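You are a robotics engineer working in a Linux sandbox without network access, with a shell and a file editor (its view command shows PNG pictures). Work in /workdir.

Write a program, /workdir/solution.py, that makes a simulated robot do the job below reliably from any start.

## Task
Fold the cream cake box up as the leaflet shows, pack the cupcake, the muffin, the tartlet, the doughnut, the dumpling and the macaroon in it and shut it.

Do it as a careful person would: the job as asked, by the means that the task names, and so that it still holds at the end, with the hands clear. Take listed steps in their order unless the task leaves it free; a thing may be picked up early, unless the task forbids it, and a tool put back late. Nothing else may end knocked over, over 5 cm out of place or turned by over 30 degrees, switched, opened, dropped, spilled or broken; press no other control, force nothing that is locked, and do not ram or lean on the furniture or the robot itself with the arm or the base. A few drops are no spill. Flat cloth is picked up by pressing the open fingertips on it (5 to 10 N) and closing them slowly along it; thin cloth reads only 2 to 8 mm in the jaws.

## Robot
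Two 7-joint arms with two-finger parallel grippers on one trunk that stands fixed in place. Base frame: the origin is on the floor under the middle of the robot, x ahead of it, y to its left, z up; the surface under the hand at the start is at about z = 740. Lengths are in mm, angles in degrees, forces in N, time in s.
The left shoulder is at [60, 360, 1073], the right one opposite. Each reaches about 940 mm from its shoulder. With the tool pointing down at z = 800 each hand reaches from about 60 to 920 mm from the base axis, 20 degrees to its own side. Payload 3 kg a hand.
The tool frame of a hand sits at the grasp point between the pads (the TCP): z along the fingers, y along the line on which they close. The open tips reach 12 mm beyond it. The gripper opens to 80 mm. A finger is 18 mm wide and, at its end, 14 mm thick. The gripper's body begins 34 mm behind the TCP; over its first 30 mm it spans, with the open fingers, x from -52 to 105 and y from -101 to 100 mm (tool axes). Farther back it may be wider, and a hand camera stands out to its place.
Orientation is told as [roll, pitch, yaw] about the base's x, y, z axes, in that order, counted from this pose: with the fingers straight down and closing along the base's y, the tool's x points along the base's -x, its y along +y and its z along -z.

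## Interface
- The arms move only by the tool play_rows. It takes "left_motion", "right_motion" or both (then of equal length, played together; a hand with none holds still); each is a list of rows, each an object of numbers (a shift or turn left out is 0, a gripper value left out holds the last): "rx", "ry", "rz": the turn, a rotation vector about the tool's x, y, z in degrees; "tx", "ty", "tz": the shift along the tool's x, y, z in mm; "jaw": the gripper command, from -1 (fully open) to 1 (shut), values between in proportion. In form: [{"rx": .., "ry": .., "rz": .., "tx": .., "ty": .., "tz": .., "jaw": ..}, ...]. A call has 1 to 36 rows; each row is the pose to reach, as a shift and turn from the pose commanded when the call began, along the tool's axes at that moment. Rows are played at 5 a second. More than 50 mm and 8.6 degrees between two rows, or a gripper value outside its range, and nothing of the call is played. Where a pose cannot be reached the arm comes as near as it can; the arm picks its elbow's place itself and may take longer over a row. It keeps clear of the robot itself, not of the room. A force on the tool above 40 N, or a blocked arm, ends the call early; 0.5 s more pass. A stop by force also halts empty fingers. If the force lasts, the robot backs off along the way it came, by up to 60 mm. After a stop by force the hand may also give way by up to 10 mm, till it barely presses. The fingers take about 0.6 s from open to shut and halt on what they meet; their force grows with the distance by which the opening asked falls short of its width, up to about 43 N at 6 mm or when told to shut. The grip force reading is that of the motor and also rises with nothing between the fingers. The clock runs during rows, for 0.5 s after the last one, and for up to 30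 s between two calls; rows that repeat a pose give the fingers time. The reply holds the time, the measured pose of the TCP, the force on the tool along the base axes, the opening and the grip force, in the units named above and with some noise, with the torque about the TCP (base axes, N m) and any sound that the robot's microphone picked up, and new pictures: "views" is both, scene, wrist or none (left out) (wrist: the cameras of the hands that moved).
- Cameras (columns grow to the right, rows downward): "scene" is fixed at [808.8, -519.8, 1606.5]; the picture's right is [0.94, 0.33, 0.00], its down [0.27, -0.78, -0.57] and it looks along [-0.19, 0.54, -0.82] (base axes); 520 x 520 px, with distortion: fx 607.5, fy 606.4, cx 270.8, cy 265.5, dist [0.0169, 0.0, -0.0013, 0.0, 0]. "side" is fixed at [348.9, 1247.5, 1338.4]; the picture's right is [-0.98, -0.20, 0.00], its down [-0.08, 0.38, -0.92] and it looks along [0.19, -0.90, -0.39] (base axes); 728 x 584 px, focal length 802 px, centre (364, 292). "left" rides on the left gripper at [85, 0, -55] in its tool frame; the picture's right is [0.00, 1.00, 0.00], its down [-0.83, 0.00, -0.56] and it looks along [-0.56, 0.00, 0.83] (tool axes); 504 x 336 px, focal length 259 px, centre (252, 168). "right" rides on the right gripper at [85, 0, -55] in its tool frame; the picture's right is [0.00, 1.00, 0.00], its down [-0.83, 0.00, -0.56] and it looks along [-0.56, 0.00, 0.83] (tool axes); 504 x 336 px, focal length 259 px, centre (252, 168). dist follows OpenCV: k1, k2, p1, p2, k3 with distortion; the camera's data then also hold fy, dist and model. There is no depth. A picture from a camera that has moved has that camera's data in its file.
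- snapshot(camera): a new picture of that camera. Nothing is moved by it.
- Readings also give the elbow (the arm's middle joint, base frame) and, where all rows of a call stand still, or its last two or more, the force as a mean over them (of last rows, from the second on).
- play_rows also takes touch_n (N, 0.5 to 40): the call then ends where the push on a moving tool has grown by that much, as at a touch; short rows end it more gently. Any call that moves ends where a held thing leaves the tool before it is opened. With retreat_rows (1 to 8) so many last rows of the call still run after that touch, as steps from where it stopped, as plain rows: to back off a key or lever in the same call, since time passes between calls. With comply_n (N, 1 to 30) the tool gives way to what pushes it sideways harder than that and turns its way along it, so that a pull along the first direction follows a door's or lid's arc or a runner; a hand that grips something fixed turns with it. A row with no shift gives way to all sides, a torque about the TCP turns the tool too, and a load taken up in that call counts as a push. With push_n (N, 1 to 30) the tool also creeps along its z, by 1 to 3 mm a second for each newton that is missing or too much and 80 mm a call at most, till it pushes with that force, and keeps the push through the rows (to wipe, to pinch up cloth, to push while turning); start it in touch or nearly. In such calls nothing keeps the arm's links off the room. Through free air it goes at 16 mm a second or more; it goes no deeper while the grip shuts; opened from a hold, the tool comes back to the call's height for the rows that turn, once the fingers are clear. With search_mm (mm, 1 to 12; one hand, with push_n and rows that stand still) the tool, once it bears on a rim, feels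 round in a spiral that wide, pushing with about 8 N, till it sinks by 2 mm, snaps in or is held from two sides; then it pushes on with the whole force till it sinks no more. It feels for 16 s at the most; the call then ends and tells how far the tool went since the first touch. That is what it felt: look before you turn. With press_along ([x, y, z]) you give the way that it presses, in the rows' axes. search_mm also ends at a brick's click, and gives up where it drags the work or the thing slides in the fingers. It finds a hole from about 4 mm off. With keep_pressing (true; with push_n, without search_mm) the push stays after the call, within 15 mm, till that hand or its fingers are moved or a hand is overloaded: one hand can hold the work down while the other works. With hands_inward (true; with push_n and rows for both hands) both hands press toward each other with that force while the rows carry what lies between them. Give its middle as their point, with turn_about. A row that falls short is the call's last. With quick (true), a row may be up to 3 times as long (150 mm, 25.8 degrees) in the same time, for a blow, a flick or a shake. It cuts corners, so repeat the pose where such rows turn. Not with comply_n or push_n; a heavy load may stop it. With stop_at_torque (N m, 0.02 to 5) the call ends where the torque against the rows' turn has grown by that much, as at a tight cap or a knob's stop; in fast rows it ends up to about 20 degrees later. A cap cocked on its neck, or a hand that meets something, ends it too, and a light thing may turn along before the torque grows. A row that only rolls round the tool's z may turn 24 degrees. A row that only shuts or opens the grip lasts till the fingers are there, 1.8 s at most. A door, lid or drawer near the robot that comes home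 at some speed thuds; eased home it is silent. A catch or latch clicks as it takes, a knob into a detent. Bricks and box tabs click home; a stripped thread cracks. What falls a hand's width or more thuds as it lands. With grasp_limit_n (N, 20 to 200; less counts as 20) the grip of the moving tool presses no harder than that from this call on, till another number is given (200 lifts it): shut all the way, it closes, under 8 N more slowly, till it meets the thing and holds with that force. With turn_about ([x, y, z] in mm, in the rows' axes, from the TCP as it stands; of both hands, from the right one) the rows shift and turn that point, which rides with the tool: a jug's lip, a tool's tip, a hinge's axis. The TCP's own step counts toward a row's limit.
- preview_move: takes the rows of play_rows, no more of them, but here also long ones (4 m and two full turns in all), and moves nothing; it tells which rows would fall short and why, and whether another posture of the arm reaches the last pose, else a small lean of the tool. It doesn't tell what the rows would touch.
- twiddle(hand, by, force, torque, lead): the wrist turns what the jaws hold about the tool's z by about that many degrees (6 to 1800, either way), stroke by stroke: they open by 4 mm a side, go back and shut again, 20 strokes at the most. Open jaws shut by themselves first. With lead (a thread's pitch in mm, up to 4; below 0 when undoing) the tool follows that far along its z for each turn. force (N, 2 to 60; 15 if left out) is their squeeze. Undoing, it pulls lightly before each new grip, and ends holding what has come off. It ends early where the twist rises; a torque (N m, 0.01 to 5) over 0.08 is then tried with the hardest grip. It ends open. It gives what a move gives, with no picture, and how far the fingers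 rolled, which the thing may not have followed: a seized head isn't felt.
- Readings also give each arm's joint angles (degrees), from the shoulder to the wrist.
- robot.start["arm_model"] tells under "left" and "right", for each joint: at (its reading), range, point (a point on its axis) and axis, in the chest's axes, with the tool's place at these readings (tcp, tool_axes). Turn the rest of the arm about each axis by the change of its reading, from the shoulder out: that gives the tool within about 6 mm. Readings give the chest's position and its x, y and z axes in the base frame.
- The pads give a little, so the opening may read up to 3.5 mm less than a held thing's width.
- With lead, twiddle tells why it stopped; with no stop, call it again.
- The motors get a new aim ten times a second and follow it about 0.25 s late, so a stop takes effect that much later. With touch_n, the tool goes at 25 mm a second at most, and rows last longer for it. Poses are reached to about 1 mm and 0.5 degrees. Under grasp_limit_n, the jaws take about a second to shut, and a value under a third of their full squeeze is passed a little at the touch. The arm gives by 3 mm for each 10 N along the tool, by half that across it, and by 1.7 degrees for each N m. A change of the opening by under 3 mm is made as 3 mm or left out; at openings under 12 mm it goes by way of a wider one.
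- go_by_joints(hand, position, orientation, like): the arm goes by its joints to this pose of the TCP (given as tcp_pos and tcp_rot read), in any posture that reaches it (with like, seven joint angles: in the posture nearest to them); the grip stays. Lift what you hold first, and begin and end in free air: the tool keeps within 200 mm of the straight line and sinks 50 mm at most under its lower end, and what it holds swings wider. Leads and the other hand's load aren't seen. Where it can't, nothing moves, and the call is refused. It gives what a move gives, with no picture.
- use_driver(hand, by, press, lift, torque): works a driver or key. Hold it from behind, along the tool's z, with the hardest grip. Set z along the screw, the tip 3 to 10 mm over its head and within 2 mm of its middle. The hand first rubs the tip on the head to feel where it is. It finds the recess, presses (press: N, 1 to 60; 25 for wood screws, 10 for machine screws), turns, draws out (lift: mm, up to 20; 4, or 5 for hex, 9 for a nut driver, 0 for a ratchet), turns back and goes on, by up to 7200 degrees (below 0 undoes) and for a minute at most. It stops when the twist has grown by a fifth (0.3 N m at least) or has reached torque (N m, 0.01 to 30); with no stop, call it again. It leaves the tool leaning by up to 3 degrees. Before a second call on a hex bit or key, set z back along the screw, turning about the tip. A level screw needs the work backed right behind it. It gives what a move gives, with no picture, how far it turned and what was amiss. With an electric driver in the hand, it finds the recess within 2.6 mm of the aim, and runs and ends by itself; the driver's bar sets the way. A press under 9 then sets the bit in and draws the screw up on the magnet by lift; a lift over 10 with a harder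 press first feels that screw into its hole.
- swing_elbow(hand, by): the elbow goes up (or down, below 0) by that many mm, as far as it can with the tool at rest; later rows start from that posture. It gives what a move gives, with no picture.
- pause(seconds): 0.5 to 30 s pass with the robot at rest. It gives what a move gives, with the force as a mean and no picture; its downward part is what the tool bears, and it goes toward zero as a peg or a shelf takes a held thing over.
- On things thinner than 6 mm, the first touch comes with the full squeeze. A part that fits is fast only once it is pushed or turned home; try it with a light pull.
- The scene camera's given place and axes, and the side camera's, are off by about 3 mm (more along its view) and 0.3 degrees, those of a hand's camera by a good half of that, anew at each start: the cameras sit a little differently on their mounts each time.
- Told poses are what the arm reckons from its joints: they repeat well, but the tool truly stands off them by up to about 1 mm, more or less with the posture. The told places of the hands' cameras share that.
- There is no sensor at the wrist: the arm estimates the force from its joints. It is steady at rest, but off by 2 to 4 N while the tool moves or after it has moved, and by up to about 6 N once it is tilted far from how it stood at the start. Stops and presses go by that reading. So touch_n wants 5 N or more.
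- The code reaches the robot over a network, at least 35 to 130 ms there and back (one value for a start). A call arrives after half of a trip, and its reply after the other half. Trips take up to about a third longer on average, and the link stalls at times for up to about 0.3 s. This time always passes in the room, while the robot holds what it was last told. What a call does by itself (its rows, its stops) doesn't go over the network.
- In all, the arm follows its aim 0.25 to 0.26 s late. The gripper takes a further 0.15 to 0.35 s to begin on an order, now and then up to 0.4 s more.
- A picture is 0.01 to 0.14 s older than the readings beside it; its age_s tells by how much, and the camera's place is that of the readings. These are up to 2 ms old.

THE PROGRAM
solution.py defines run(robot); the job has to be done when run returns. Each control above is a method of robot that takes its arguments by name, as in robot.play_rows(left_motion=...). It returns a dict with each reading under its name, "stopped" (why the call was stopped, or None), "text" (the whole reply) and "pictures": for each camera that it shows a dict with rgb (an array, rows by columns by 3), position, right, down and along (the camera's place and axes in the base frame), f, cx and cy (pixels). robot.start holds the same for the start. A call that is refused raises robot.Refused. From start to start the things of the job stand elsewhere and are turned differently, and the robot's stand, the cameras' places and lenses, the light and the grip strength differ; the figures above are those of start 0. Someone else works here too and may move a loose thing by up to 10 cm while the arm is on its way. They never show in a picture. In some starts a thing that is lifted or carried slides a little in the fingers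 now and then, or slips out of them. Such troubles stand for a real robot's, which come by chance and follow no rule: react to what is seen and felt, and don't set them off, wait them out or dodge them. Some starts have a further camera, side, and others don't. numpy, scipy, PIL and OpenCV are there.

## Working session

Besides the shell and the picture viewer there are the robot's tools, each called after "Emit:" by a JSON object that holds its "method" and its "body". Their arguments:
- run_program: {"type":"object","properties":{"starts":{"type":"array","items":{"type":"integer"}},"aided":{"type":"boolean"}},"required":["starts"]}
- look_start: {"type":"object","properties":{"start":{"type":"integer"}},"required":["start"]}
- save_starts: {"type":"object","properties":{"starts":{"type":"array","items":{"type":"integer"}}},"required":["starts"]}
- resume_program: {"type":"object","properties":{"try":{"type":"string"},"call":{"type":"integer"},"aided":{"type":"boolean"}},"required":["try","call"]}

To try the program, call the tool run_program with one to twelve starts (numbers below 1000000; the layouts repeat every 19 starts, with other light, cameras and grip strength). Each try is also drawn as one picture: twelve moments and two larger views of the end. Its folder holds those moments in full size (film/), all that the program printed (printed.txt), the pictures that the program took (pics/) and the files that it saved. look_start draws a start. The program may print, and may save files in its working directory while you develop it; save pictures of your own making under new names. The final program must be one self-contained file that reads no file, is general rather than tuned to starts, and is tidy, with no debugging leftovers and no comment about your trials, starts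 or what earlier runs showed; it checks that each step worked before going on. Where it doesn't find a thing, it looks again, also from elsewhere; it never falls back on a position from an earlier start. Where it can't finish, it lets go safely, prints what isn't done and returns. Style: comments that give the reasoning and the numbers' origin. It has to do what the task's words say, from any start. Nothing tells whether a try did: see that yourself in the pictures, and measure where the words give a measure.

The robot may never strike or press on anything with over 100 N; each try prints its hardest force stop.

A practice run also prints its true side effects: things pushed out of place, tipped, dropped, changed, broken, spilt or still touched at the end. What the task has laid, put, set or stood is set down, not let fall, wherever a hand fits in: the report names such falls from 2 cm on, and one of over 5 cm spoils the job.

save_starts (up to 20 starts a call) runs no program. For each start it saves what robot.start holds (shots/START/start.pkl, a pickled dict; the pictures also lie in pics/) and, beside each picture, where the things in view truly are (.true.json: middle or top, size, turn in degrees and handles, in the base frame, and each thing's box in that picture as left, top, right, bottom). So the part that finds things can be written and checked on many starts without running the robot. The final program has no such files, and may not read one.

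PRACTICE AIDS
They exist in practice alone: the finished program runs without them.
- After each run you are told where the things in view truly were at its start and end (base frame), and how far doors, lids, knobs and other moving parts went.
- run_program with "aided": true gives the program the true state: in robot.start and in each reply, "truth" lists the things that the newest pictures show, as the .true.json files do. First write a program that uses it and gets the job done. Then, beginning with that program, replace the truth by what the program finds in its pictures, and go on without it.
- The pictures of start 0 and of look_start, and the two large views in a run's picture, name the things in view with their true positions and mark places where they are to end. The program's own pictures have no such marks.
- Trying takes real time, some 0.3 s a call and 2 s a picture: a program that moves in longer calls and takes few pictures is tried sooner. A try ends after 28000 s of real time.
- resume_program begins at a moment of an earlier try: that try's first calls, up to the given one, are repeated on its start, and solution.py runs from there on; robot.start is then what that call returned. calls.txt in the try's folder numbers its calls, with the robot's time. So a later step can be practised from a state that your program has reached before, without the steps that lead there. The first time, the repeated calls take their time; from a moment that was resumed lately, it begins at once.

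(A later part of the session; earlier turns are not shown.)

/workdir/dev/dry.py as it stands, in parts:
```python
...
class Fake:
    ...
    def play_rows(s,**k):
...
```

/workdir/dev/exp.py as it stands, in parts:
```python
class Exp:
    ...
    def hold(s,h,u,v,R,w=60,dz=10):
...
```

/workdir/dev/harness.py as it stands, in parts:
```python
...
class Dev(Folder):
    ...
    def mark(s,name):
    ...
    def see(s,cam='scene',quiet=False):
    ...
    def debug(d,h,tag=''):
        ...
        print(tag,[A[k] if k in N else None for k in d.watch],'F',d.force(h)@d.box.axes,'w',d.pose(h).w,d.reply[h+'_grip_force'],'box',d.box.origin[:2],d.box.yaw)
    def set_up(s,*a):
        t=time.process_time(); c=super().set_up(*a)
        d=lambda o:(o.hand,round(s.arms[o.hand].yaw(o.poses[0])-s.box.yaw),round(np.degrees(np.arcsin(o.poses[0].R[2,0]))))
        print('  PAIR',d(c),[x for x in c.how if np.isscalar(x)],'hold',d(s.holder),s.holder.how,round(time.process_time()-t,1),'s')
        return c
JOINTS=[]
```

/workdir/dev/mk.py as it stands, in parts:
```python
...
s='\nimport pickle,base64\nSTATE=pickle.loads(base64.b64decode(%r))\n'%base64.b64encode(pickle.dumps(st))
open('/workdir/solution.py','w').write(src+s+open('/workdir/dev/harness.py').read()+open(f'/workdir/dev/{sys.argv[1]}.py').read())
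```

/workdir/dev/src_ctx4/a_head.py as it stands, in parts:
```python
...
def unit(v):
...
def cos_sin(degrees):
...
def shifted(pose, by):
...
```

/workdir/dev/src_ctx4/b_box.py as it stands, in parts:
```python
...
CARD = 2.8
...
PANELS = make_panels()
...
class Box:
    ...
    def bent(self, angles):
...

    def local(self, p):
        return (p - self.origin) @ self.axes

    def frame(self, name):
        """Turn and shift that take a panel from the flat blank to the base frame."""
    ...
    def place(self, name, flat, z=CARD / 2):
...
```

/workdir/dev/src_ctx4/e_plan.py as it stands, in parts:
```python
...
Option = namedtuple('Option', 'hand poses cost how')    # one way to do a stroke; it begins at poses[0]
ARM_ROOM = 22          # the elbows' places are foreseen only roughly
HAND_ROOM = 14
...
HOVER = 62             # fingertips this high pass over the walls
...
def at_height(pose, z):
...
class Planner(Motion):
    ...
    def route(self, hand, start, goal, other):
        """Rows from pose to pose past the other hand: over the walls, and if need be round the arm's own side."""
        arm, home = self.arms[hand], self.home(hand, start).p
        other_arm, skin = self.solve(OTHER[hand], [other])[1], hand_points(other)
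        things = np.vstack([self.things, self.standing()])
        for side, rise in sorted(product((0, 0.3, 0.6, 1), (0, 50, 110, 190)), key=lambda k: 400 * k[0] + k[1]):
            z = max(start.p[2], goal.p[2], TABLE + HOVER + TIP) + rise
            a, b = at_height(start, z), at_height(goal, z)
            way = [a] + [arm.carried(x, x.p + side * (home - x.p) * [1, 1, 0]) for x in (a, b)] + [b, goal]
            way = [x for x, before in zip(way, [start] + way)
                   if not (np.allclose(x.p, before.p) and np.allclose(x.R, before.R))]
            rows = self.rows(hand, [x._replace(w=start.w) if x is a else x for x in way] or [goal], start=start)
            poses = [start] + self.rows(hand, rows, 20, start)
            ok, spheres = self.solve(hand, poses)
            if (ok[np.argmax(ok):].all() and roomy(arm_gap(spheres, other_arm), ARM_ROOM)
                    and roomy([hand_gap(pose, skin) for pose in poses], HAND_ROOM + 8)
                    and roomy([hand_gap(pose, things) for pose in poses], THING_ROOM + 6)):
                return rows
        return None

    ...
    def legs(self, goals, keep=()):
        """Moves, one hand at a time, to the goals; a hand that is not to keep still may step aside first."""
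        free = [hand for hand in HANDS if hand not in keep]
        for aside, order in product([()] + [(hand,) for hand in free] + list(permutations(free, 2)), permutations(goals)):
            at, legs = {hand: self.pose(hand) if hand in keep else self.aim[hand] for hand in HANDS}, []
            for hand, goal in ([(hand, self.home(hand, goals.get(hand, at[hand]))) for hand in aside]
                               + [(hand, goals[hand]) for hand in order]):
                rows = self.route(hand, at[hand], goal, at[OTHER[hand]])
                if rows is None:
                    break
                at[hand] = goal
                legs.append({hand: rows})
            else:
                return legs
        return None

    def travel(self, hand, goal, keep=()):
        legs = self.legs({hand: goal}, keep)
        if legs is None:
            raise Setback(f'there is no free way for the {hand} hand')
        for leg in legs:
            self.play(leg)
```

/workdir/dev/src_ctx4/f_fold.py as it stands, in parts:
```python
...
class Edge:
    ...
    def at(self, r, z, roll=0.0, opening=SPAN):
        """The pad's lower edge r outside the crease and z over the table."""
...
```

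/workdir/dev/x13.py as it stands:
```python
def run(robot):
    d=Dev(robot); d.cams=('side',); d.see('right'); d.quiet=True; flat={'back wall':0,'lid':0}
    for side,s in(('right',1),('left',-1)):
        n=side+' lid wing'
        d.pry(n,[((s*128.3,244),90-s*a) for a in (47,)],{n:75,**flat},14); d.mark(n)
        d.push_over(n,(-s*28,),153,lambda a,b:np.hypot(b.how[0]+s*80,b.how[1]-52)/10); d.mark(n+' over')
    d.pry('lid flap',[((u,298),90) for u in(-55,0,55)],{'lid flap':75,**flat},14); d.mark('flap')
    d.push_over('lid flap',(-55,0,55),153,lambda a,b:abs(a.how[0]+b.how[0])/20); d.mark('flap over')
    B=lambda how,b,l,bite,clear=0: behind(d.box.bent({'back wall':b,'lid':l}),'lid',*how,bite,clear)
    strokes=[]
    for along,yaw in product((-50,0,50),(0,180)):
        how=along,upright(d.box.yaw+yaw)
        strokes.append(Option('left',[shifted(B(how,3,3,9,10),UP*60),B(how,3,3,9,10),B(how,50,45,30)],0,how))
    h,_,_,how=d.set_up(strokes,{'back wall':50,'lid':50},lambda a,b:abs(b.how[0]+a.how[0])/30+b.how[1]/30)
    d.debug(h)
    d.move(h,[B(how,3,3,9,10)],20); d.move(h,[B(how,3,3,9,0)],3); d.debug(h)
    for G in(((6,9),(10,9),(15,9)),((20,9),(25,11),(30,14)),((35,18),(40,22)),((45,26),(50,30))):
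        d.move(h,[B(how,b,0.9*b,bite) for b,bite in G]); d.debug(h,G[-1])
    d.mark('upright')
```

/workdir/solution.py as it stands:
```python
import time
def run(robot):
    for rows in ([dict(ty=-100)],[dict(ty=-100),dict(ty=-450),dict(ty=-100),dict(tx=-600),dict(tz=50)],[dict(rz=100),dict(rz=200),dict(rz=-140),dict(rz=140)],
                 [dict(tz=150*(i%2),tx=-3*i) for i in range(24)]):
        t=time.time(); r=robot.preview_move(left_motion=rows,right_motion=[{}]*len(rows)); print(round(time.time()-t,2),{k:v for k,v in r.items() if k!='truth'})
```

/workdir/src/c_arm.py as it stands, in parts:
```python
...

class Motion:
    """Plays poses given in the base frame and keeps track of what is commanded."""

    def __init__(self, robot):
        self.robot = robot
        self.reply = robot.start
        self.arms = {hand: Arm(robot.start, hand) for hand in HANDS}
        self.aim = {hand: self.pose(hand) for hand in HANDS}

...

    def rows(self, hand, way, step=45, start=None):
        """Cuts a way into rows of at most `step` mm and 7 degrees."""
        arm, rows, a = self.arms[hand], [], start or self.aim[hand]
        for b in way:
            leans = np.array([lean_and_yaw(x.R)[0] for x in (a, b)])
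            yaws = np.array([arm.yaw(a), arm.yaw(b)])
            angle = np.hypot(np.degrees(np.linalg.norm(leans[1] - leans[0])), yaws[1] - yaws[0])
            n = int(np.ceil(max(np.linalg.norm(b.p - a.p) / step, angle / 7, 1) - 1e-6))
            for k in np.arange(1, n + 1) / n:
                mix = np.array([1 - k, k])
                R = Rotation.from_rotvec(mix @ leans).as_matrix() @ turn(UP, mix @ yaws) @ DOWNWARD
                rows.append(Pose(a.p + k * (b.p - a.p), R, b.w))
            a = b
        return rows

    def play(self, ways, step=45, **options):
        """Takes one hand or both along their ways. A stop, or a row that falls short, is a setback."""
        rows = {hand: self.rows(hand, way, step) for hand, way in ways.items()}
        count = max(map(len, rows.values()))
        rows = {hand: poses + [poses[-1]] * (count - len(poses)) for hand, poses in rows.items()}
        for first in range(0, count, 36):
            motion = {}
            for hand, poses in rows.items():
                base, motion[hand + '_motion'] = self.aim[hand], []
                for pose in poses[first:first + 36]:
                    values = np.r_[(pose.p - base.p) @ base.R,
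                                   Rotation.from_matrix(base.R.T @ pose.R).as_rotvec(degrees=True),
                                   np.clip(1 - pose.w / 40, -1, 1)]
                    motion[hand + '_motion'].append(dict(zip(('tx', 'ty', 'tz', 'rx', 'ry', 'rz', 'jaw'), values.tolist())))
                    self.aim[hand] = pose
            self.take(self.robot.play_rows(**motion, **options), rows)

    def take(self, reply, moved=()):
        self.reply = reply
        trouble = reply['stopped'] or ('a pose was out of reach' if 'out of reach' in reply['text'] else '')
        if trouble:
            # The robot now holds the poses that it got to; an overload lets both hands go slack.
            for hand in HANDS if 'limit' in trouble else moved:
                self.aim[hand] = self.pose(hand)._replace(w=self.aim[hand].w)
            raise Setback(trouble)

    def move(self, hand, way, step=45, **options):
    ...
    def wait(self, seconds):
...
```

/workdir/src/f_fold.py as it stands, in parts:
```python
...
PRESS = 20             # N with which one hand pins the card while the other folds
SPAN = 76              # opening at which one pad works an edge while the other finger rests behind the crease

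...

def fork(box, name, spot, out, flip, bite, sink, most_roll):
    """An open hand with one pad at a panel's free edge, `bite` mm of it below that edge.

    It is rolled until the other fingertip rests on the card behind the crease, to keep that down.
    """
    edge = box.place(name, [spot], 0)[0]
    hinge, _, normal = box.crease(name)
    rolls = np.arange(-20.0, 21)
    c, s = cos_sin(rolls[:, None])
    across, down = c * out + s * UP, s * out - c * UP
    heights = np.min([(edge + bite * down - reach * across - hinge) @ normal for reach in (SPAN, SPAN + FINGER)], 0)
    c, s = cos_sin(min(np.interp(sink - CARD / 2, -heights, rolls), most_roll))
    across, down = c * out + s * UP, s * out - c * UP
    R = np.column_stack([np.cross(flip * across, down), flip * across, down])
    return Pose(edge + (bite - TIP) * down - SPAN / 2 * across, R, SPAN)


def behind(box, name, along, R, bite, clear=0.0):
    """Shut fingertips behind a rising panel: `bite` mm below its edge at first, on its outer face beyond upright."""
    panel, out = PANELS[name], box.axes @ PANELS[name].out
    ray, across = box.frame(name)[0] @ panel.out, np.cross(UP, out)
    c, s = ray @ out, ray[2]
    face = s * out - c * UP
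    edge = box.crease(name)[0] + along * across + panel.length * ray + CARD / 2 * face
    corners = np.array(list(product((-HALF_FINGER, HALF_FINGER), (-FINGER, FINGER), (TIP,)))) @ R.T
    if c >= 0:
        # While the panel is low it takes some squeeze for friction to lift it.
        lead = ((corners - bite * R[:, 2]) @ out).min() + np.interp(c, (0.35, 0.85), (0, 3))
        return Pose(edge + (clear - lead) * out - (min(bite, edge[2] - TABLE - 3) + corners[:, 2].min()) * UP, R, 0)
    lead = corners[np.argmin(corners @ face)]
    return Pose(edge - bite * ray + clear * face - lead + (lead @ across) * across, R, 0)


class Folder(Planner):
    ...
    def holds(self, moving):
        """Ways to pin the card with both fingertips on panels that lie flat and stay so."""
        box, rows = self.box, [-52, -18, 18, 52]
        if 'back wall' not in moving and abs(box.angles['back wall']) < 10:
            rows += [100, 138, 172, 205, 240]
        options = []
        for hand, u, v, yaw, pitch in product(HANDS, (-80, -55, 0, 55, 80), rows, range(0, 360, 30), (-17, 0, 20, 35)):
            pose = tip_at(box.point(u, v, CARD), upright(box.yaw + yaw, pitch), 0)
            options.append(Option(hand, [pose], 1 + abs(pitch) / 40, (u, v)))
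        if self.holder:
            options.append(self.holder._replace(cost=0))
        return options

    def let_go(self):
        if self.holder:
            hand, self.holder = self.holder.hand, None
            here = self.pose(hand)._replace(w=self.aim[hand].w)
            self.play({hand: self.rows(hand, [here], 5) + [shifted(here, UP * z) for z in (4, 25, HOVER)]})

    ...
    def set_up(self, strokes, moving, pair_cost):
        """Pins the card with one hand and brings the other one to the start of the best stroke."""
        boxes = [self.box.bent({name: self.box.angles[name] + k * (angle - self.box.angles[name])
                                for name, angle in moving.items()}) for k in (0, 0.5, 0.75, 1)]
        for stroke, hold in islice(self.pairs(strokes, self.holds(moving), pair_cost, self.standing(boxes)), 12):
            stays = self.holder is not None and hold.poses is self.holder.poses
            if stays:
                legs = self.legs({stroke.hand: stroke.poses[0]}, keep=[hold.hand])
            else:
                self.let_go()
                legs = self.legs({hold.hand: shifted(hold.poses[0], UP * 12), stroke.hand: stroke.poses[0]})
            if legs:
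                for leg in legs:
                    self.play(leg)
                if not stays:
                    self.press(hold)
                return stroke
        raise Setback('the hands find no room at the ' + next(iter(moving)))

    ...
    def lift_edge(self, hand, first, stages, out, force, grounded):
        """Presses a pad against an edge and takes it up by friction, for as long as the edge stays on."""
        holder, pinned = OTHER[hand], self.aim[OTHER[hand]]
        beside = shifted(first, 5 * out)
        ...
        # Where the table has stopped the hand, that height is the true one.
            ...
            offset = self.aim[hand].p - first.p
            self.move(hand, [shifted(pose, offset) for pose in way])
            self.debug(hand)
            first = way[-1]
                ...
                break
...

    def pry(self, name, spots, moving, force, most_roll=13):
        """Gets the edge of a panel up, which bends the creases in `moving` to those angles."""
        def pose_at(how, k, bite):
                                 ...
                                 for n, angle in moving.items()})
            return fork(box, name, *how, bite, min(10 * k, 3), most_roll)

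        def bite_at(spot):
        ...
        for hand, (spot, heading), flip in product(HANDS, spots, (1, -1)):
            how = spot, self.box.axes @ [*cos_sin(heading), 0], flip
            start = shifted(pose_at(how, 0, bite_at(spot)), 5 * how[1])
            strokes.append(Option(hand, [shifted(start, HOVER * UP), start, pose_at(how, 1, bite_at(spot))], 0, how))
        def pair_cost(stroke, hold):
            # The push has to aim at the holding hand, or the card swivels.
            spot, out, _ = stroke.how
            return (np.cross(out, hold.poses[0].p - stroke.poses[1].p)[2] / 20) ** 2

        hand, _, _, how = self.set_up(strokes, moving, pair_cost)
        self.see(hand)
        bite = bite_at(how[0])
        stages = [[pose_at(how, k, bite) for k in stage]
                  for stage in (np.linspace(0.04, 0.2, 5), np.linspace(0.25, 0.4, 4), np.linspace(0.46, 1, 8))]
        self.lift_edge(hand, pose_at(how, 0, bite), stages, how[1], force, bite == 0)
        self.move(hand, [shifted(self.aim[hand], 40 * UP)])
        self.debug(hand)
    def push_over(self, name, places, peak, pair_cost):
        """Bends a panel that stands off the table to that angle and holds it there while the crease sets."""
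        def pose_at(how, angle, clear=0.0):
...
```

```bash
cd /workdir
python3 - <<'E'
s=open('src/c_arm.py').read()
s=s.replace('''    def rows(self, hand, way, step=45, start=None):
        """Cuts a way into rows of at most `step` mm and 7 degrees."""''','''    def rows(self, hand, way, step=45, start=None, degrees=7):
        """Cuts a way into rows of at most so many mm and degrees."""''').replace("angle / 7, 1)","angle / degrees, 1)")
a=s.index("            motion = {}\n"); b=s.index("    def take(")
s=s[:a]+'''            motion = {hand + '_motion': told(self.aim[hand], poses[first:first + 36]) for hand, poses in rows.items()}
            self.aim.update({hand: poses[first:first + 36][-1] for hand, poses in rows.items()})
            self.take(self.robot.play_rows(**motion, **options), rows)

    def rehearse(self, legs):
        """Asks the robot whether its arms could make these moves, one after the other."""
        states = [dict(self.aim)]
        for hand, way in legs:
            states += [{**states[-1], hand: pose} for pose in self.rows(hand, way, 500, states[-1][hand], 80)]
        motion = {hand + '_motion': told(self.aim[hand], [state[hand] for state in states[1:37]]) for hand in HANDS}
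        try:
            return 'short' not in self.robot.preview_move(**motion)['text']
        except self.robot.Refused:
            return False

'''+s[b:]
s=s.replace('''class Motion:''','''def told(base, poses):
    """Poses as the robot wants them: shifts and turns from a base pose, in its axes."""
    rows, last = [], np.zeros(3)
    for pose in poses:
        spin = Rotation.from_matrix(base.R.T @ pose.R).as_rotvec(degrees=True)
        last = min((spin, spin - 360 * unit(spin)), key=lambda r: np.linalg.norm(r - last))
        values = np.r_[(pose.p - base.p) @ base.R, last, np.clip(1 - pose.w / 40, -1, 1)]
        rows.append(dict(zip(('tx', 'ty', 'tz', 'rx', 'ry', 'rz', 'jaw'), values.tolist())))
    return rows


class Motion:''')
open('src/c_arm.py','w').write(s)

s=open('src/e_plan.py').read()
s=s.replace('''            rows = self.rows(hand, [x._replace(w=start.w) if x is a else x for x in way] or [goal], start=start)
            poses = [start] + self.rows(hand, rows, 20, start)''','''            way = [x._replace(w=start.w) if x is a else x for x in way] or [goal]
            poses = [start] + self.rows(hand, way, 18, start)''').replace("                return rows\n","                return way\n")
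s=s.replace('''                rows = self.route(hand, at[hand], goal, at[OTHER[hand]])
                if rows is None:''','''                way = self.route(hand, at[hand], goal, at[OTHER[hand]])
                if way is None:''').replace("legs.append({hand: rows})","legs.append((hand, way))")
s=s.replace('''        for leg in legs:
            self.play(leg)''','''        for leg in legs:
            self.move(*leg)''').replace("ARM_ROOM = 22 ","ARM_ROOM = 10 ")
open('src/e_plan.py','w').write(s)

s=open('src/f_fold.py').read()
s=s.replace('''            self.play({hand: self.rows(hand, [here], 5) + [shifted(here, UP * z) for z in (4, 25, HOVER)]})''','''            self.move(hand, [here, shifted(here, 8 * UP)], 4)''')
s=s.replace('''            if legs:
                for leg in legs:
                    self.play(leg)''','''            # The arms lean toward each other as they work, and the card may shift.
            nearer = 25 * unit(hold.poses[0].p - stroke.poses[-1].p)
            work = [(hold.hand, hold.poses), (stroke.hand, [shifted(pose, nearer) for pose in stroke.poses + stroke.poses[:1]])]
            if legs and self.rehearse(legs + work):
                for leg in legs:
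                    self.move(*leg)''')
s=s.replace("        hand, _, _, how = self.set_up(strokes, moving, pair_cost)\n","        hand, poses, _, how = self.set_up(strokes, moving, pair_cost)\n").replace("self.move(hand, [shifted(self.aim[hand], 40 * UP)])","self.move(hand, [at_height(poses[0], max(poses[0].p[2], self.aim[hand].p[2]))])")
open('src/f_fold.py','w').write(s)
h=open('dev/harness.py').read()
h=h.replace("    def set_up(s,*a):",'''    def rehearse(s,legs):
        ok=super().rehearse(legs)
        if not ok: print('  (rehearsal failed)')
        return ok
    def set_up(s,*a):''')
open('dev/harness.py','w').write(h)
import pickle,numpy as np
np.set_printoptions(suppress=True,precision=1)
for j in pickle.load(open('/workdir/runs/064_start0/joints.pkl','rb'))[:12]: print(j[0],j[1][0],j[4][0],j[3])
E
python3 dev/mk.py x13 060 'lid hover'
```

```text
right [633.4 103.6 816.1] [633.6 103.  816.5] [1.6 0.4 1.4]
right [494.5 144.1 770. ] [494.2 143.9 768.8] [ 1.  -0.6  2.2]
left [687.2 341.6 827. ] [686.1 340.5 827.3] [-1.5  1.7  3.1]
right [493.8 143.9 757.4] [491.9 141.3 746.8] [ 2.9  2.6 19.9]
left [673.2 334.4 765.2] [672.4 333.7 765.2] [0.2 0.6 1. ]
left [668.9 330.5 765.9] [666.8 328.7 765.2] [4.2 2.9 0.1]
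left [668.3 329.9 766.6] [663.9 324.4 764.1] [9.8 9.1 0.9]
right [493.6 143.6 757.3] [495.  143.7 748.4] [-7.2 -9.7 22.7]
left [667.6 329.6 762.4] [663.  324.8 758.6] [11.3 10.8  3.7]
left [666.  330.1 758.9] [660.1 325.9 753.8] [15.5  8.3  5.4]
left [645.3 332.3 769.3] [640.9 327.5 764.1] [9.2 9.6 7.6]
right [492.9 144.1 757. ] [491.9 141.3 746.8] [-0.2  0.2 22.7]
resume 060_start0 call 273
```

```bash
cd /workdir && ls runs/064_start0/film runs/064_start0/pics | grep png | tr '\n' ' '; tail -25 runs/064_start0/calls.txt | head -12 | tr '\n' ';'; python3 - <<'E'
import cv2,glob,numpy as np
fs=sorted(glob.glob('/workdir/runs/064_start0/film/*.png'))[:6]
ims=[cv2.imread(f) for f in fs]; print(ims[0].shape)
h,w=ims[0].shape[:2]
ims=[cv2.resize(i[int(.1*h):int(.65*h),int(.2*w):int(.75*w)],(450,450)) for i in ims]
cv2.imwrite('/tmp/a.png',np.vstack([np.hstack(ims[:3]),np.hstack(ims[3:])]))
E
```

```text
00_424s.png 01_424s.png 02_424s.png 03_447s.png 04_447s.png 05_447s.png 06_447s.png 07_447s.png 08_447s.png 09_460s.png 10_460s.png 11_460s.png 322_right.png 327_left.png 333_side.png 334_left.png 336_side.png 337_left.png 339_side.png 340_left.png 344_side.png 345_left.png 273 426.0 s play_rows;274 426.1 s snapshot;275 429.3 s play_rows;276 433.9 s play_rows;277 438.6 s play_rows;278 441.0 s play_rows;279 441.0 s snapshot;280 442.8 s play_rows;281 444.1 s play_rows;282 445.3 s play_rows;283 446.8 s play_rows;284 446.9 s snapshot;(400, 640, 3)
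```

View /tmp/a.png

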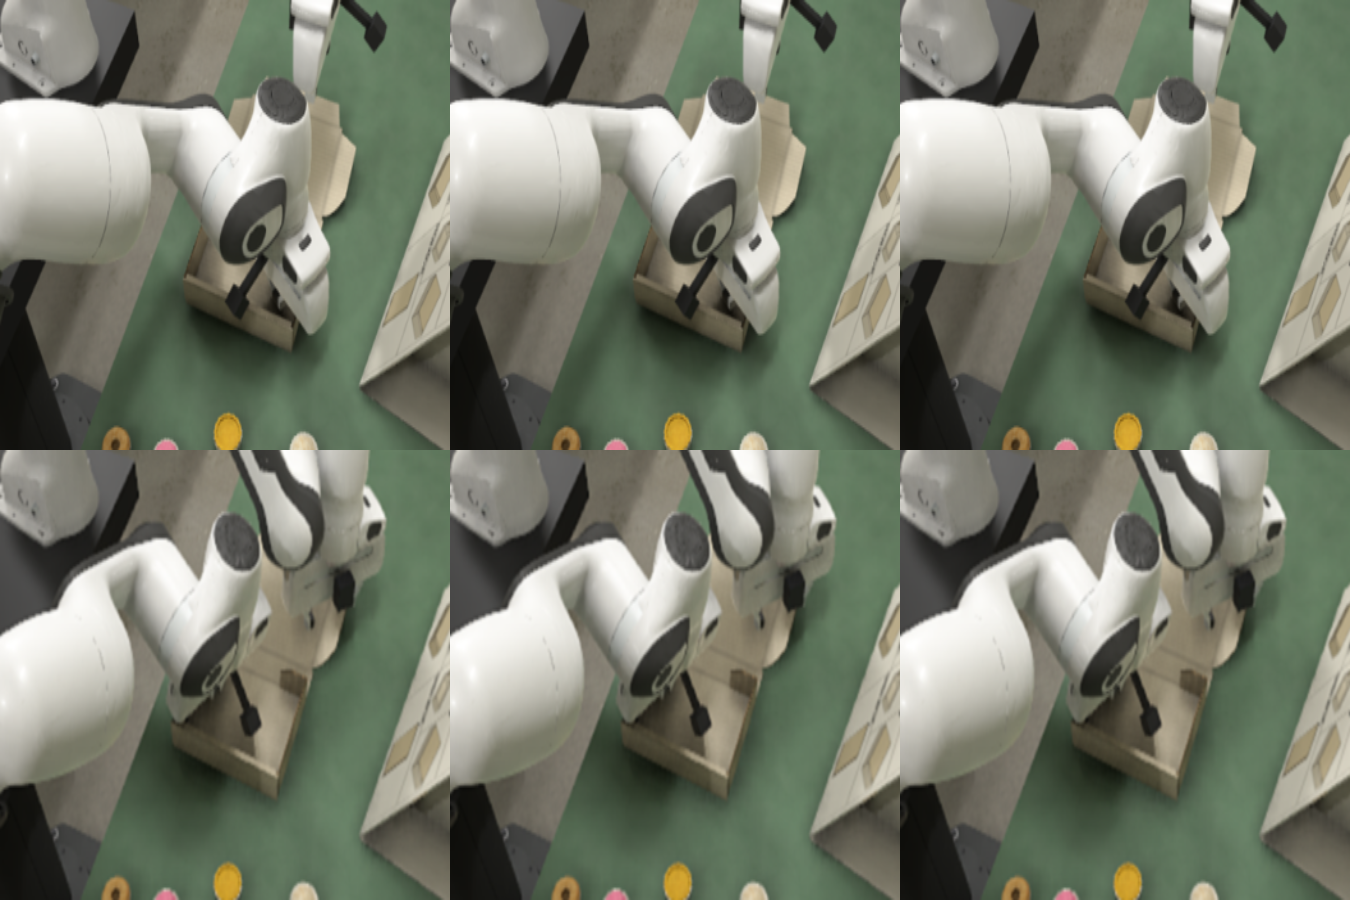

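```bash
cd /workdir && python3 - <<'E'
s=open('src/e_plan.py').read()
s=s.replace('''        for leg in legs:
            self.move(*leg)''','''        self.follow(legs)''')
s=s.replace('''    def travel(self''','''    def follow(self, legs):
        """The arms lag and cut corners, so they dwell after rising and before coming down."""
        for hand, way in legs:
            top = way[-2] if len(way) > 1 else self.aim[hand]
            self.move(hand, way[:-1][:1] + way[:-1] + [top] * 2 + self.rows(hand, way[-1:], 22, top))

    def travel(self''')
open('src/e_plan.py','w').write(s)
s=open('src/f_fold.py').read()
s=s.replace('''                for leg in legs:
                    self.move(*leg)''','''                self.follow(legs)''').replace("(-80, -55, 0, 55, 80)","(-70, -50, 0, 50, 70)")
open('src/f_fold.py','w').write(s)
h=open('dev/harness.py').read()
h=h.replace("        return c\n","        b=s.box; q,s.quiet=s.quiet,True; s.see(); s.quiet=q\n        if np.linalg.norm(b.origin-s.box.origin)>3: print('  !! box shifted in set-up',s.box.origin-b.origin)\n        return c\n")
open('dev/harness.py','w').write(h)
E
sed -i 's/(-55,0,55)/(-50,0,50)/g; s/s\*80/s*70/; s/in (47,)/in (46,)/' dev/x13.py; python3 dev/mk.py x13 060 'lid hover'
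```

```text
resume 060_start0 call 273
```

Emit:
{"method": "resume_program", "body": {"try": "060_start0", "call": 273, "aided": true}}

```text
start 0: the program ran to its end; ended at 584 s after 132 calls; force stops 0; side effects: order box is still touched; order box flap is still touched; picture: runs/066_start0/film.png
truly, at the start (base frame, mm): cream cake box middle [572.0, 117.0, 741.0], turned 1.0 degrees; cupcake middle [590.0, -228.0, 754.0], turned -3.0 degrees; cream cake box inside top [572.0, 119.0, 743.0], turned 1.0 degrees; muffin middle [720.0, -254.0, 755.0], turned -153.0 degrees; tartlet middle [611.0, -96.0, 752.0], turned 5.0 degrees; doughnut middle [448.0, -168.0, 754.0], turned 89.0 degrees; dumpling middle [528.0, -154.0, 755.0], turned -11.0 degrees; macaroon middle [733.0, -76.0, 755.0], turned 81.0 degrees; cream cake box left side middle [452.0, 115.0, 741.0], turned to 0.0 degrees (shut 90.0, open 0.0); cream cake box back wall middle [570.0, 215.0, 741.0], turned to -0.0 degrees (shut 90.0, open 0.0); cream cake box left back ear middle [450.0, 212.0, 741.0], turned to 0.0 degrees (shut 90.0, open 0.0); cream cake box front wall middle [574.0, 19.0, 741.0], turned to -0.0 degrees (shut 90.0, open 0.0); cream cake box left front ear middle [454.0, 14.0, 741.0], turned to -0.0 degrees (shut 90.0, open 0.0); cream cake box lid middle [569.0, 308.0, 741.0], turned to 0.0 degrees (shut 90.0, open 0.0); cream cake box left lid wing middle [458.0, 309.0, 741.0], turned to 0.0 degrees (shut 90.0, open 0.0); cream cake box wall top middle [575.0, -6.0, 741.0], turned to -0.0 degrees (shut 90.0, open 0.0)
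truly, at the end (base frame, mm): cream cake box middle [578.0, 137.0, 741.0], turned -18.0 degrees; cupcake middle [590.0, -228.0, 754.0], turned -3.0 degrees; muffin middle [720.0, -254.0, 755.0], turned -153.0 degrees; tartlet middle [611.0, -96.0, 752.0], turned 5.0 degrees; doughnut middle [448.0, -168.0, 754.0], turned 89.0 degrees; dumpling middle [528.0, -154.0, 755.0], turned -11.0 degrees; macaroon middle [733.0, -76.0, 755.0], turned 81.0 degrees; cream cake box lid flap middle [604.0, 215.0, 886.0], turned to 90.9 degrees (shut 90.0, open 0.0); cream cake box left side middle [484.0, 168.0, 763.0], turned to 88.7 degrees (shut 90.0, open 0.0); cream cake box inner wall middle [557.0, 71.0, 764.0], turned to 97.9 degrees (shut 90.0, open 0.0); cream cake box front wall middle [554.0, 64.0, 763.0], turned to 89.4 degrees (shut 90.0, open 0.0); cream cake box wall top middle [555.0, 67.0, 785.0], turned to 81.0 degrees (shut 90.0, open 0.0); cream cake box right lid wing middle [699.0, 195.0, 818.0], turned to 82.9 degrees (shut 90.0, open 0.0); cream cake box lid middle [613.0, 241.0, 818.0], turned to 91.1 degrees (shut 90.0, open 0.0); cream cake box left back ear middle [531.0, 234.0, 763.0], turned to 81.7 degrees (shut 90.0, open 0.0); cream cake box right back ear middle [673.0, 183.0, 763.0], turned to 90.8 degrees (shut 90.0, open 0.0)
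truly, parts that move: cream cake box left side turns from 90 (shut) to 0 (open) degrees: 0 at the start, 0 to 88.7 on the way, 88.7 at the end; cream cake box back wall turns from 90 (shut) to 0 (open) degrees: -0 at the start, -0 to 4.8 on the way, 3 at the end; cream cake box left back ear turns from 90 (shut) to 0 (open) degrees: 0 at the start, 0 to 83.5 on the way, 81.7 at the end; cream cake box front wall turns from 90 (shut) to 0 (open) degrees: -0 at the start, -0 to 89.4 on the way, 89.4 at the end; cream cake box left front ear turns from 90 (shut) to 0 (open) degrees: -0 at the start, -0 to -0 on the way, -0 at the end; cream cake box lid turns from 90 (shut) to 0 (open) degrees: 0 at the start, 0 to 91.1 on the way, 91.1 at the end; cream cake box left lid wing turns from 90 (shut) to 0 (open) degrees: 0 at the start, 0 to 28.1 on the way, 16.7 at the end; cream cake box wall top turns from 90 (shut) to 0 (open) degrees: -0 at the start, -0 to 81 on the way, 81 at the end
, None, 25.0] F [15.2 10.4  6.8] w 76.5 3.5 box [578. 122.] -1.0
 [None, -0.0, 1.1, None, 65.2] F [ 9.2 12.4  8.2] w 77.4 8.0 box [576. 124.] 0.0
 [3.1, 2.9, None, None, 34.1] F [-0.1  1.6  0.9] w 75.8 0.1 box [576. 124.] 0.0
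# right lid wing 455.6 real 41
  PAIR ('left', 90, 15) [-28, 8] hold ('right', 60, 0) (-70, 52) 2.2 s
 [0.0, -0.0, 1.1, None, 142.1] F [-1.   2.   6.6] w 0.0 33.1 box [576. 124.] 1.0
 [2.9, 2.9, None, None, 83.0] F [0.2 1.5 0.8] w 0.0 33.1 box [576. 124.] 1.0
# right lid wing over 481.2 real 74
  PAIR ('left', 46, 0) [1] hold ('right', 60, 0) (70, 18) 1.8 s
 [0.0, 3.8, None, 12.5, None] F [-10.8  10.4   3.5] w 77.8 6.3 box [576. 124.] 0.0
 [0.0, 0.0, None, 27.3, None] F [-14.8   8.8   9.6] w 77.1 2.1 box [576. 124.] 0.0
 [0.0, -0.0, None, 15.2, None] F [-2.3  2.5  1.9] w 76.2 0.0 box [576. 127.] -4.0
 [2.9, 2.9, None, 15.2, None] F [1.  0.9 1.2] w 76.5 0.1 box [576. 128.] -4.0
# left lid wing 513.8 real 117
  PAIR ('left', 0, 0) [28, 8] hold ('right', 65, 0) (70, 18) 2.3 s
 [0.0, None, None, 27.8, None] F [-7.2  4.1  2.4] w 0.0 29.6 box [583. 136.] -18.0
 [3.4, None, None, 16.7, None] F [-0.5 -0.6 -0.1] w 0.0 29.7 box [582. 138.] -18.0
# left lid wing over 530.9 real 146
  PAIR ('left', 0, 0) [1] hold ('right', 79, 0) (70, 18) 0.8 s
 [0.0, 4.1, 14.9, None, 82.9] F [ 1.2 14.   5.3] w 77.4 4.7 box [581. 138.] -18.0
 [0.0, -0.0, 32.1, None, 82.9] F [-0.7 13.   8.1] w 76.5 1.0 box [581. 138.] -18.0
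 [0.0, -0.0, 84.5, None, 82.9] F [-0.2  3.7  5.1] w 77.1 2.7 box [581. 138.] -18.0
 [3.0, 2.9, 45.7, None, 82.9] F [-0.1  1.2  0.7] w 76.5 0.1 box [580. 138.] -18.0
# flap 551.8 real 183
  PAIR ('left', 0, 0) [-50, 8] hold ('right', 79, 0) (70, 18) 2.3 s
 [0.0, -0.0, 147.0, None, 82.9] F [-1.3  2.1  4.1] w 0.0 33.2 box [579. 138.] -18.0
 [3.0, None, 86.2, None, 82.9] F [0.1 1.8 1.4] w 0.0 33.1 box [579. 138.] -18.0
# flap over 567.1 real 206
  PAIR ('left', 0, 0) [-50] hold ('right', 90, 0) (-70, -52) 0.9 s
 [None, 3.0, 86.2, None, 82.9] F [-0.2  0.3  1. ] w 0.0 32.9 box [579. 138.] -18.0
 [None, 1.8, 105.0, None, 82.9] F [0.2 5.9 3. ] w 0.0 33.0 box [579. 138.] -18.0
(15, 9) [None, 15.1, 99.6, None, 82.9] F [3.6 8.6 2.5] w 0.0 33.0 box [579. 137.] -18.0
(30, 14) [None, 47.1, 99.5, None, 82.9] F [2.2 5.6 3.4] w 0.0 33.3 box [578. 137.] -18.0
(40, 22) [None, 70.3, 96.4, None, 82.9] F [1.5 4.  5.5] w 0.0 33.1 box [578. 137.] -18.0
(50, 30) [None, 91.1, 91.0, None, 82.9] F [-2.3  2.5  3.1] w 0.0 33.2 box [578. 137.] -18.0
# upright 583.9 real 231
```

```bash
cd /workdir
python3 - <<'E'
s=open('src/f_fold.py').read()
a=s.index('def fork('); b=s.index('def behind(')
s=s[:a]+'''def fork(box, name, spot, heading, flip, bite, sink):
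    """An open hand with one pad at a spot on a panel's free edge, `bite` mm of it below that edge.

    The other fingertip stays at its place behind the crease, `sink` mm deep, and keeps the card down
    there. With no sink it rides in the air instead.
    """
    reach = SPAN + FINGER / 2
    edge = box.place(name, [spot], 0)[0]
    line = edge - box.place(PANELS[name].parent, [spot - reach * np.array(cos_sin(heading))], CARD - (sink or 0))[0]
    roll = np.degrees(np.arcsin(unit(line)[2]) - np.arcsin(bite / np.linalg.norm(line)))
    c, s = cos_sin(-3 if sink is None else min(roll, 14))
    out = unit(line * [1, 1, 0])
    across, down = c * out + s * UP, s * out - c * UP
    opening = SPAN if sink is None else SPAN - JAW_STEP * round((reach - line @ across) / JAW_STEP)
    R = np.column_stack([np.cross(flip * across, down), flip * across, down])
    return Pose(edge + (bite - TIP) * down - opening / 2 * across, R, opening)


'''+s[b:]
s=s.replace("SPAN = 76 ","JAW_STEP = 3.2         # the jaws make no smaller moves\nSPAN = 76 ")
s=s.replace("force, most_roll=13):","force):").replace("min(10 * k, 3), most_roll)","min(10 * k, 2.5) if name == next(iter(moving)) else None)")
s=s.replace('''            how = spot, self.box.axes @ [*cos_sin(heading), 0], flip
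            start = shifted(pose_at(how, 0, bite_at(spot)), 5 * how[1])''','''            how = spot, heading, flip
            start = shifted(pose_at(how, 0, bite_at(spot)), 5 * self.box.heading(heading))''')
s=s.replace('''            spot, out, _ = stroke.how
            return (np.cross(out, hold''','''            return (np.cross(self.box.heading(stroke.how[1]), hold''').replace("stages, how[1], force","stages, self.box.heading(how[1]), force").replace("np.linspace(0.46, 1, 8)","np.linspace(0.44, 1, 14)")
s=s.replace('''            self.move(hand, [shifted(pose, offset) for pose in way])
            self.debug(hand)''','''            self.move(hand, [shifted(pose, offset) for pose in way[:7]])
            self.debug(hand)
            if way[7:]: self.move(hand, [shifted(pose, offset) for pose in way[7:]]); self.debug(hand)''')
open('src/f_fold.py','w').write(s)
s=open('src/b_box.py').read()
s=s.replace('''    def local(self''','''    def heading(self, degrees):
        return self.axes @ [*cos_sin(degrees), 0]

    def local(self''')
open('src/b_box.py','w').write(s)
x=open('dev/x13.py').read()
x=x.replace("(('right',1),('left',-1))","(('left',-1),)").replace("153","165").replace("flat={'back wall':0,'lid':0}","flat={'back wall':0,'lid':0}\n    d.push_over('right lid wing',(-28,),165,lambda a,b:np.hypot(b.how[0]+70,b.how[1]-52)/10)")
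open('dev/x14.py','w').write(x[:x.index("    B=lambda")])
E
python3 dev/mk.py x14 066 'right lid wing over'
```

```text
resume 066_start0 call 310
```

Emit:
{"method": "resume_program", "body": {"try": "066_start0", "call": 310, "aided": true}}

```text
start 0: the program ran to its end; ended at 606 s after 96 calls; force stops 0; side effects: order box is still touched; picture: runs/067_start0/film.png
truly, at the start (base frame, mm): cream cake box middle [572.0, 117.0, 741.0], turned 1.0 degrees; cupcake middle [590.0, -228.0, 754.0], turned -3.0 degrees; cream cake box inside top [572.0, 119.0, 743.0], turned 1.0 degrees; muffin middle [720.0, -254.0, 755.0], turned -153.0 degrees; tartlet middle [611.0, -96.0, 752.0], turned 5.0 degrees; doughnut middle [448.0, -168.0, 754.0], turned 89.0 degrees; dumpling middle [528.0, -154.0, 755.0], turned -11.0 degrees; macaroon middle [733.0, -76.0, 755.0], turned 81.0 degrees; cream cake box left side middle [452.0, 115.0, 741.0], turned to 0.0 degrees (shut 90.0, open 0.0); cream cake box back wall middle [570.0, 215.0, 741.0], turned to -0.0 degrees (shut 90.0, open 0.0); cream cake box left back ear middle [450.0, 212.0, 741.0], turned to 0.0 degrees (shut 90.0, open 0.0); cream cake box front wall middle [574.0, 19.0, 741.0], turned to -0.0 degrees (shut 90.0, open 0.0); cream cake box left front ear middle [454.0, 14.0, 741.0], turned to -0.0 degrees (shut 90.0, open 0.0); cream cake box lid middle [569.0, 308.0, 741.0], turned to 0.0 degrees (shut 90.0, open 0.0); cream cake box left lid wing middle [458.0, 309.0, 741.0], turned to 0.0 degrees (shut 90.0, open 0.0); cream cake box wall top middle [575.0, -6.0, 741.0], turned to -0.0 degrees (shut 90.0, open 0.0)
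truly, at the end (base frame, mm): cream cake box middle [569.0, 136.0, 741.0], turned -11.0 degrees; cupcake middle [590.0, -228.0, 754.0], turned -3.0 degrees; cream cake box inside top [569.0, 137.0, 743.0], turned -11.0 degrees; muffin middle [720.0, -254.0, 755.0], turned -153.0 degrees; tartlet middle [611.0, -96.0, 752.0], turned 5.0 degrees; doughnut middle [448.0, -168.0, 754.0], turned 89.0 degrees; dumpling middle [528.0, -154.0, 755.0], turned -11.0 degrees; macaroon middle [733.0, -76.0, 755.0], turned 81.0 degrees; cream cake box lid flap middle [620.0, 389.0, 776.0], turned to 93.4 degrees (shut 90.0, open 0.0); cream cake box back wall middle [588.0, 232.0, 743.0], turned to 3.2 degrees (shut 90.0, open 0.0); cream cake box inner wall middle [555.0, 67.0, 764.0], turned to 97.9 degrees (shut 90.0, open 0.0); cream cake box right back ear middle [657.0, 192.0, 763.0], turned to 90.8 degrees (shut 90.0, open 0.0); cream cake box front wall middle [554.0, 60.0, 763.0], turned to 89.4 degrees (shut 90.0, open 0.0); cream cake box left back ear middle [510.0, 226.0, 763.0], turned to 81.6 degrees (shut 90.0, open 0.0); cream cake box wall top middle [554.0, 64.0, 785.0], turned to 81.0 degrees (shut 90.0, open 0.0); cream cake box right side middle [666.0, 116.0, 763.0], turned to 88.7 degrees (shut 90.0, open 0.0)
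truly, parts that move: cream cake box left side turns from 90 (shut) to 0 (open) degrees: 0 at the start, 0 to 88.7 on the way, 88.7 at the end; cream cake box back wall turns from 90 (shut) to 0 (open) degrees: -0 at the start, -0 to 4.8 on the way, 3.2 at the end; cream cake box left back ear turns from 90 (shut) to 0 (open) degrees: 0 at the start, 0 to 83.5 on the way, 81.6 at the end; cream cake box front wall turns from 90 (shut) to 0 (open) degrees: -0 at the start, -0 to 89.4 on the way, 89.4 at the end; cream cake box left front ear turns from 90 (shut) to 0 (open) degrees: -0 at the start, -0 to -0 on the way, -0 at the end; cream cake box lid turns from 90 (shut) to 0 (open) degrees: 0 at the start, 0 to 5.4 on the way, -0 at the end; cream cake box left lid wing turns from 90 (shut) to 0 (open) degrees: 0 at the start, 0 to 98.6 on the way, 53.9 at the end; cream cake box wall top turns from 90 (shut) to 0 (open) degrees: -0 at the start, -0 to 81 on the way, 81 at the end
   SEE right {} [[576.0, 124.0, 741.0], 1.0, 0] 10
  PAIR ('left', 90, 15) [-28, 8] hold ('right', 60, 0) (-70, 52) 1.7 s
 [0.0, -0.0, 1.1, None, 157.4] F [-1.6  1.3  6.7] w 0.0 33.1 box [576. 125.] 0.0
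 [2.8, 2.8, None, None, 93.3] F [-1.2  1.5  0.8] w 0.0 32.8 box [576. 125.] 0.0
  PAIR ('left', 46, 0) [136, 1] hold ('right', 90, 0) (70, 18) 1.7 s
 [0.0, 2.5, 1.0, 13.8, None] F [-12.1  10.9   4. ] w 77.4 5.2 box [577. 124.] 0.0
 [0.0, -0.0, 1.0, 27.4, None] F [-7.7  8.7  5.6] w 75.8 10.5 box [577. 124.] 0.0
 [0.0, -0.0, 1.0, 51.1, None] F [-14.4  14.   10.1] w 73.3 0.1 box [577. 123.] 0.0
 [0.0, -0.0, 1.0, 74.1, None] F [-8.  12.7  7.7] w 67.8 7.6 box [577. 123.] 0.0
 [2.8, 2.8, None, 39.6, None] F [-0.4  1.   1. ] w 76.2 0.0 box [577. 123.] 0.0
# left lid wing 537.4 real 76
  PAIR ('left', 0, 0) [28, 8] hold ('right', 90, 0) (70, 52) 2.4 s
 [0.0, -0.0, None, 97.1, 93.2] F [-8.7  1.2  4.4] w 0.0 30.7 box [571. 135.] -11.0
 [4.7, None, None, 53.9, 93.2] F [-1.2  0.5  1.1] w 0.0 30.6 box [570. 136.] -11.0
# left lid wing over 561.6 real 109
  PAIR ('left', 0, 0) [90, 1] hold ('right', 90, 0) (0, 18) 1.0 s
 [0.0, 3.2, 16.2, None, None] F [-1.7 13.6  4.2] w 77.8 6.1 box [569. 136.] -11.0
 [0.0, -0.0, 34.6, None, None] F [-2.8 16.2  7. ] w 73.9 4.2 box [569. 136.] -11.0
 [0.0, -0.0, 58.8, None, None] F [-2.3 11.2  9.4] w 66.9 2.4 box [569. 136.] -11.0
 [0.0, 0.2, 87.8, None, None] F [0.6 5.1 0.7] w 57.0 1.8 box [569. 136.] -11.0
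 [2.7, None, 47.7, None, None] F [-0.6 -0.1  0.6] w 75.5 0.1 box [569. 136.] -11.0
# flap 590.1 real 150
  PAIR ('left', 0, 0) [0, 8] hold ('right', 90, 0) (0, 18) 2.5 s
 [0.0, -0.0, 158.9, None, None] F [0.1 3.9 4.8] w 0.0 32.9 box [569. 136.] -11.0
 [3.2, None, 93.4, None, None] F [-0.5  0.2  0.4] w 0.0 33.4 box [569. 136.] -11.0
# flap over 605.6 real 176
```

```bash
cd /workdir
cp -r src dev/src_diag; python3 - <<'E'
s=open('src/f_fold.py').read()
a=s.index('def behind(')
s=s[:a]+'''def tongs(box, name, along, flip, bite, sink, squeeze=0.0):
    """An open hand astride a crease: one fingertip keeps the card down behind it, `sink` mm deep,
    and the other pad reaches `bite` mm past the panel's free edge."""
    panel, reach = PANELS[name], SPAN + FINGER / 2
    spot = (panel.hinge + panel.length * panel.out + along * np.cross(UP, panel.out))[:2]
    edge = box.place(name, [spot], 0)[0]
    anchor = box.place(panel.parent, [spot - reach * panel.out[:2]], CARD - sink)[0]
    out, ray = box.axes @ panel.out, box.frame(name)[0] @ panel.out
    down = -UP
    for _ in range(4):
        lip = edge + bite * (down if down @ out > -ray @ out else -ray)
        across = unit(lip - anchor)
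        down = across[2] * out - (across @ out) * UP
    opening = SPAN - JAW_STEP * round((reach - (lip - anchor) @ across + squeeze) / JAW_STEP)
    R = np.column_stack([np.cross(flip * across, down), flip * across, down])
    return Pose(lip - TIP * down - (opening + squeeze) / 2 * across, R, opening)


'''+s[a:]
open('src/f_fold.py','w').write(s)
E
cat > dev/x15.py <<'E'
def tong(d,name,places,peak):
    def P(how,a,lean=0):
        k=np.clip(a/25,0,1)
        b=d.box.bent({name:a,**{n:(1-k)*d.box.angles[n] for n in('back wall','lid')}})
        sq=np.interp(a,(0,25,45,80),(0,13,13,6))
        return shifted(tongs(b,name,*how,np.interp(a,(25,60),(13,10)),np.interp(a,(0,30),(0,4)),sq),-lean*(d.box.axes@PANELS[name].out))
    strokes=[Option(h,[shifted(P(how,0,-5),UP*50),P(how,0,-5),P(how,115),P(how,peak)],0,how) for h in HANDS for how in product(places,(1,-1))]
    h,poses,_,how=d.set_up(strokes,{name:peak,'back wall':0},lambda a,b:abs(b.how[0])/40+abs(b.how[1])/60)
    d.debug(h)
    d.move(h,[P(how,0,-5)],15); d.move(h,[P(how,0,3)],2)
    ways=[[P(how,a,np.interp(a,(45,90),(3,0))) for a in G] for G in((3,6,9,12),(15,18,21,24),(28,32,36,40,45),range(52,91,7),range(97,126,7),np.linspace(132,peak,5))]
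    out=[P(how,a)._replace(w=ways[-1][-1].w) for a in (peak,)]; out=[shifted(out[0],UP*z) for z in(3,8,16,30,55)]
    for w in ways:
        d.move(h,w); d.debug(h)
    d.wait(4); d.move(h,out); d.debug(h); d.mark(name)
def run(robot):
    d=Dev(robot); d.cams=('side',); d.see('right'); d.quiet=True
    tong(d,'right lid wing',(25,),162); tong(d,'left lid wing',(-25,),162); tong(d,'lid flap',(0,),162)
E
python3 dev/mk.py x15 060 'lid hover'
```

```text
resume 060_start0 call 273
```

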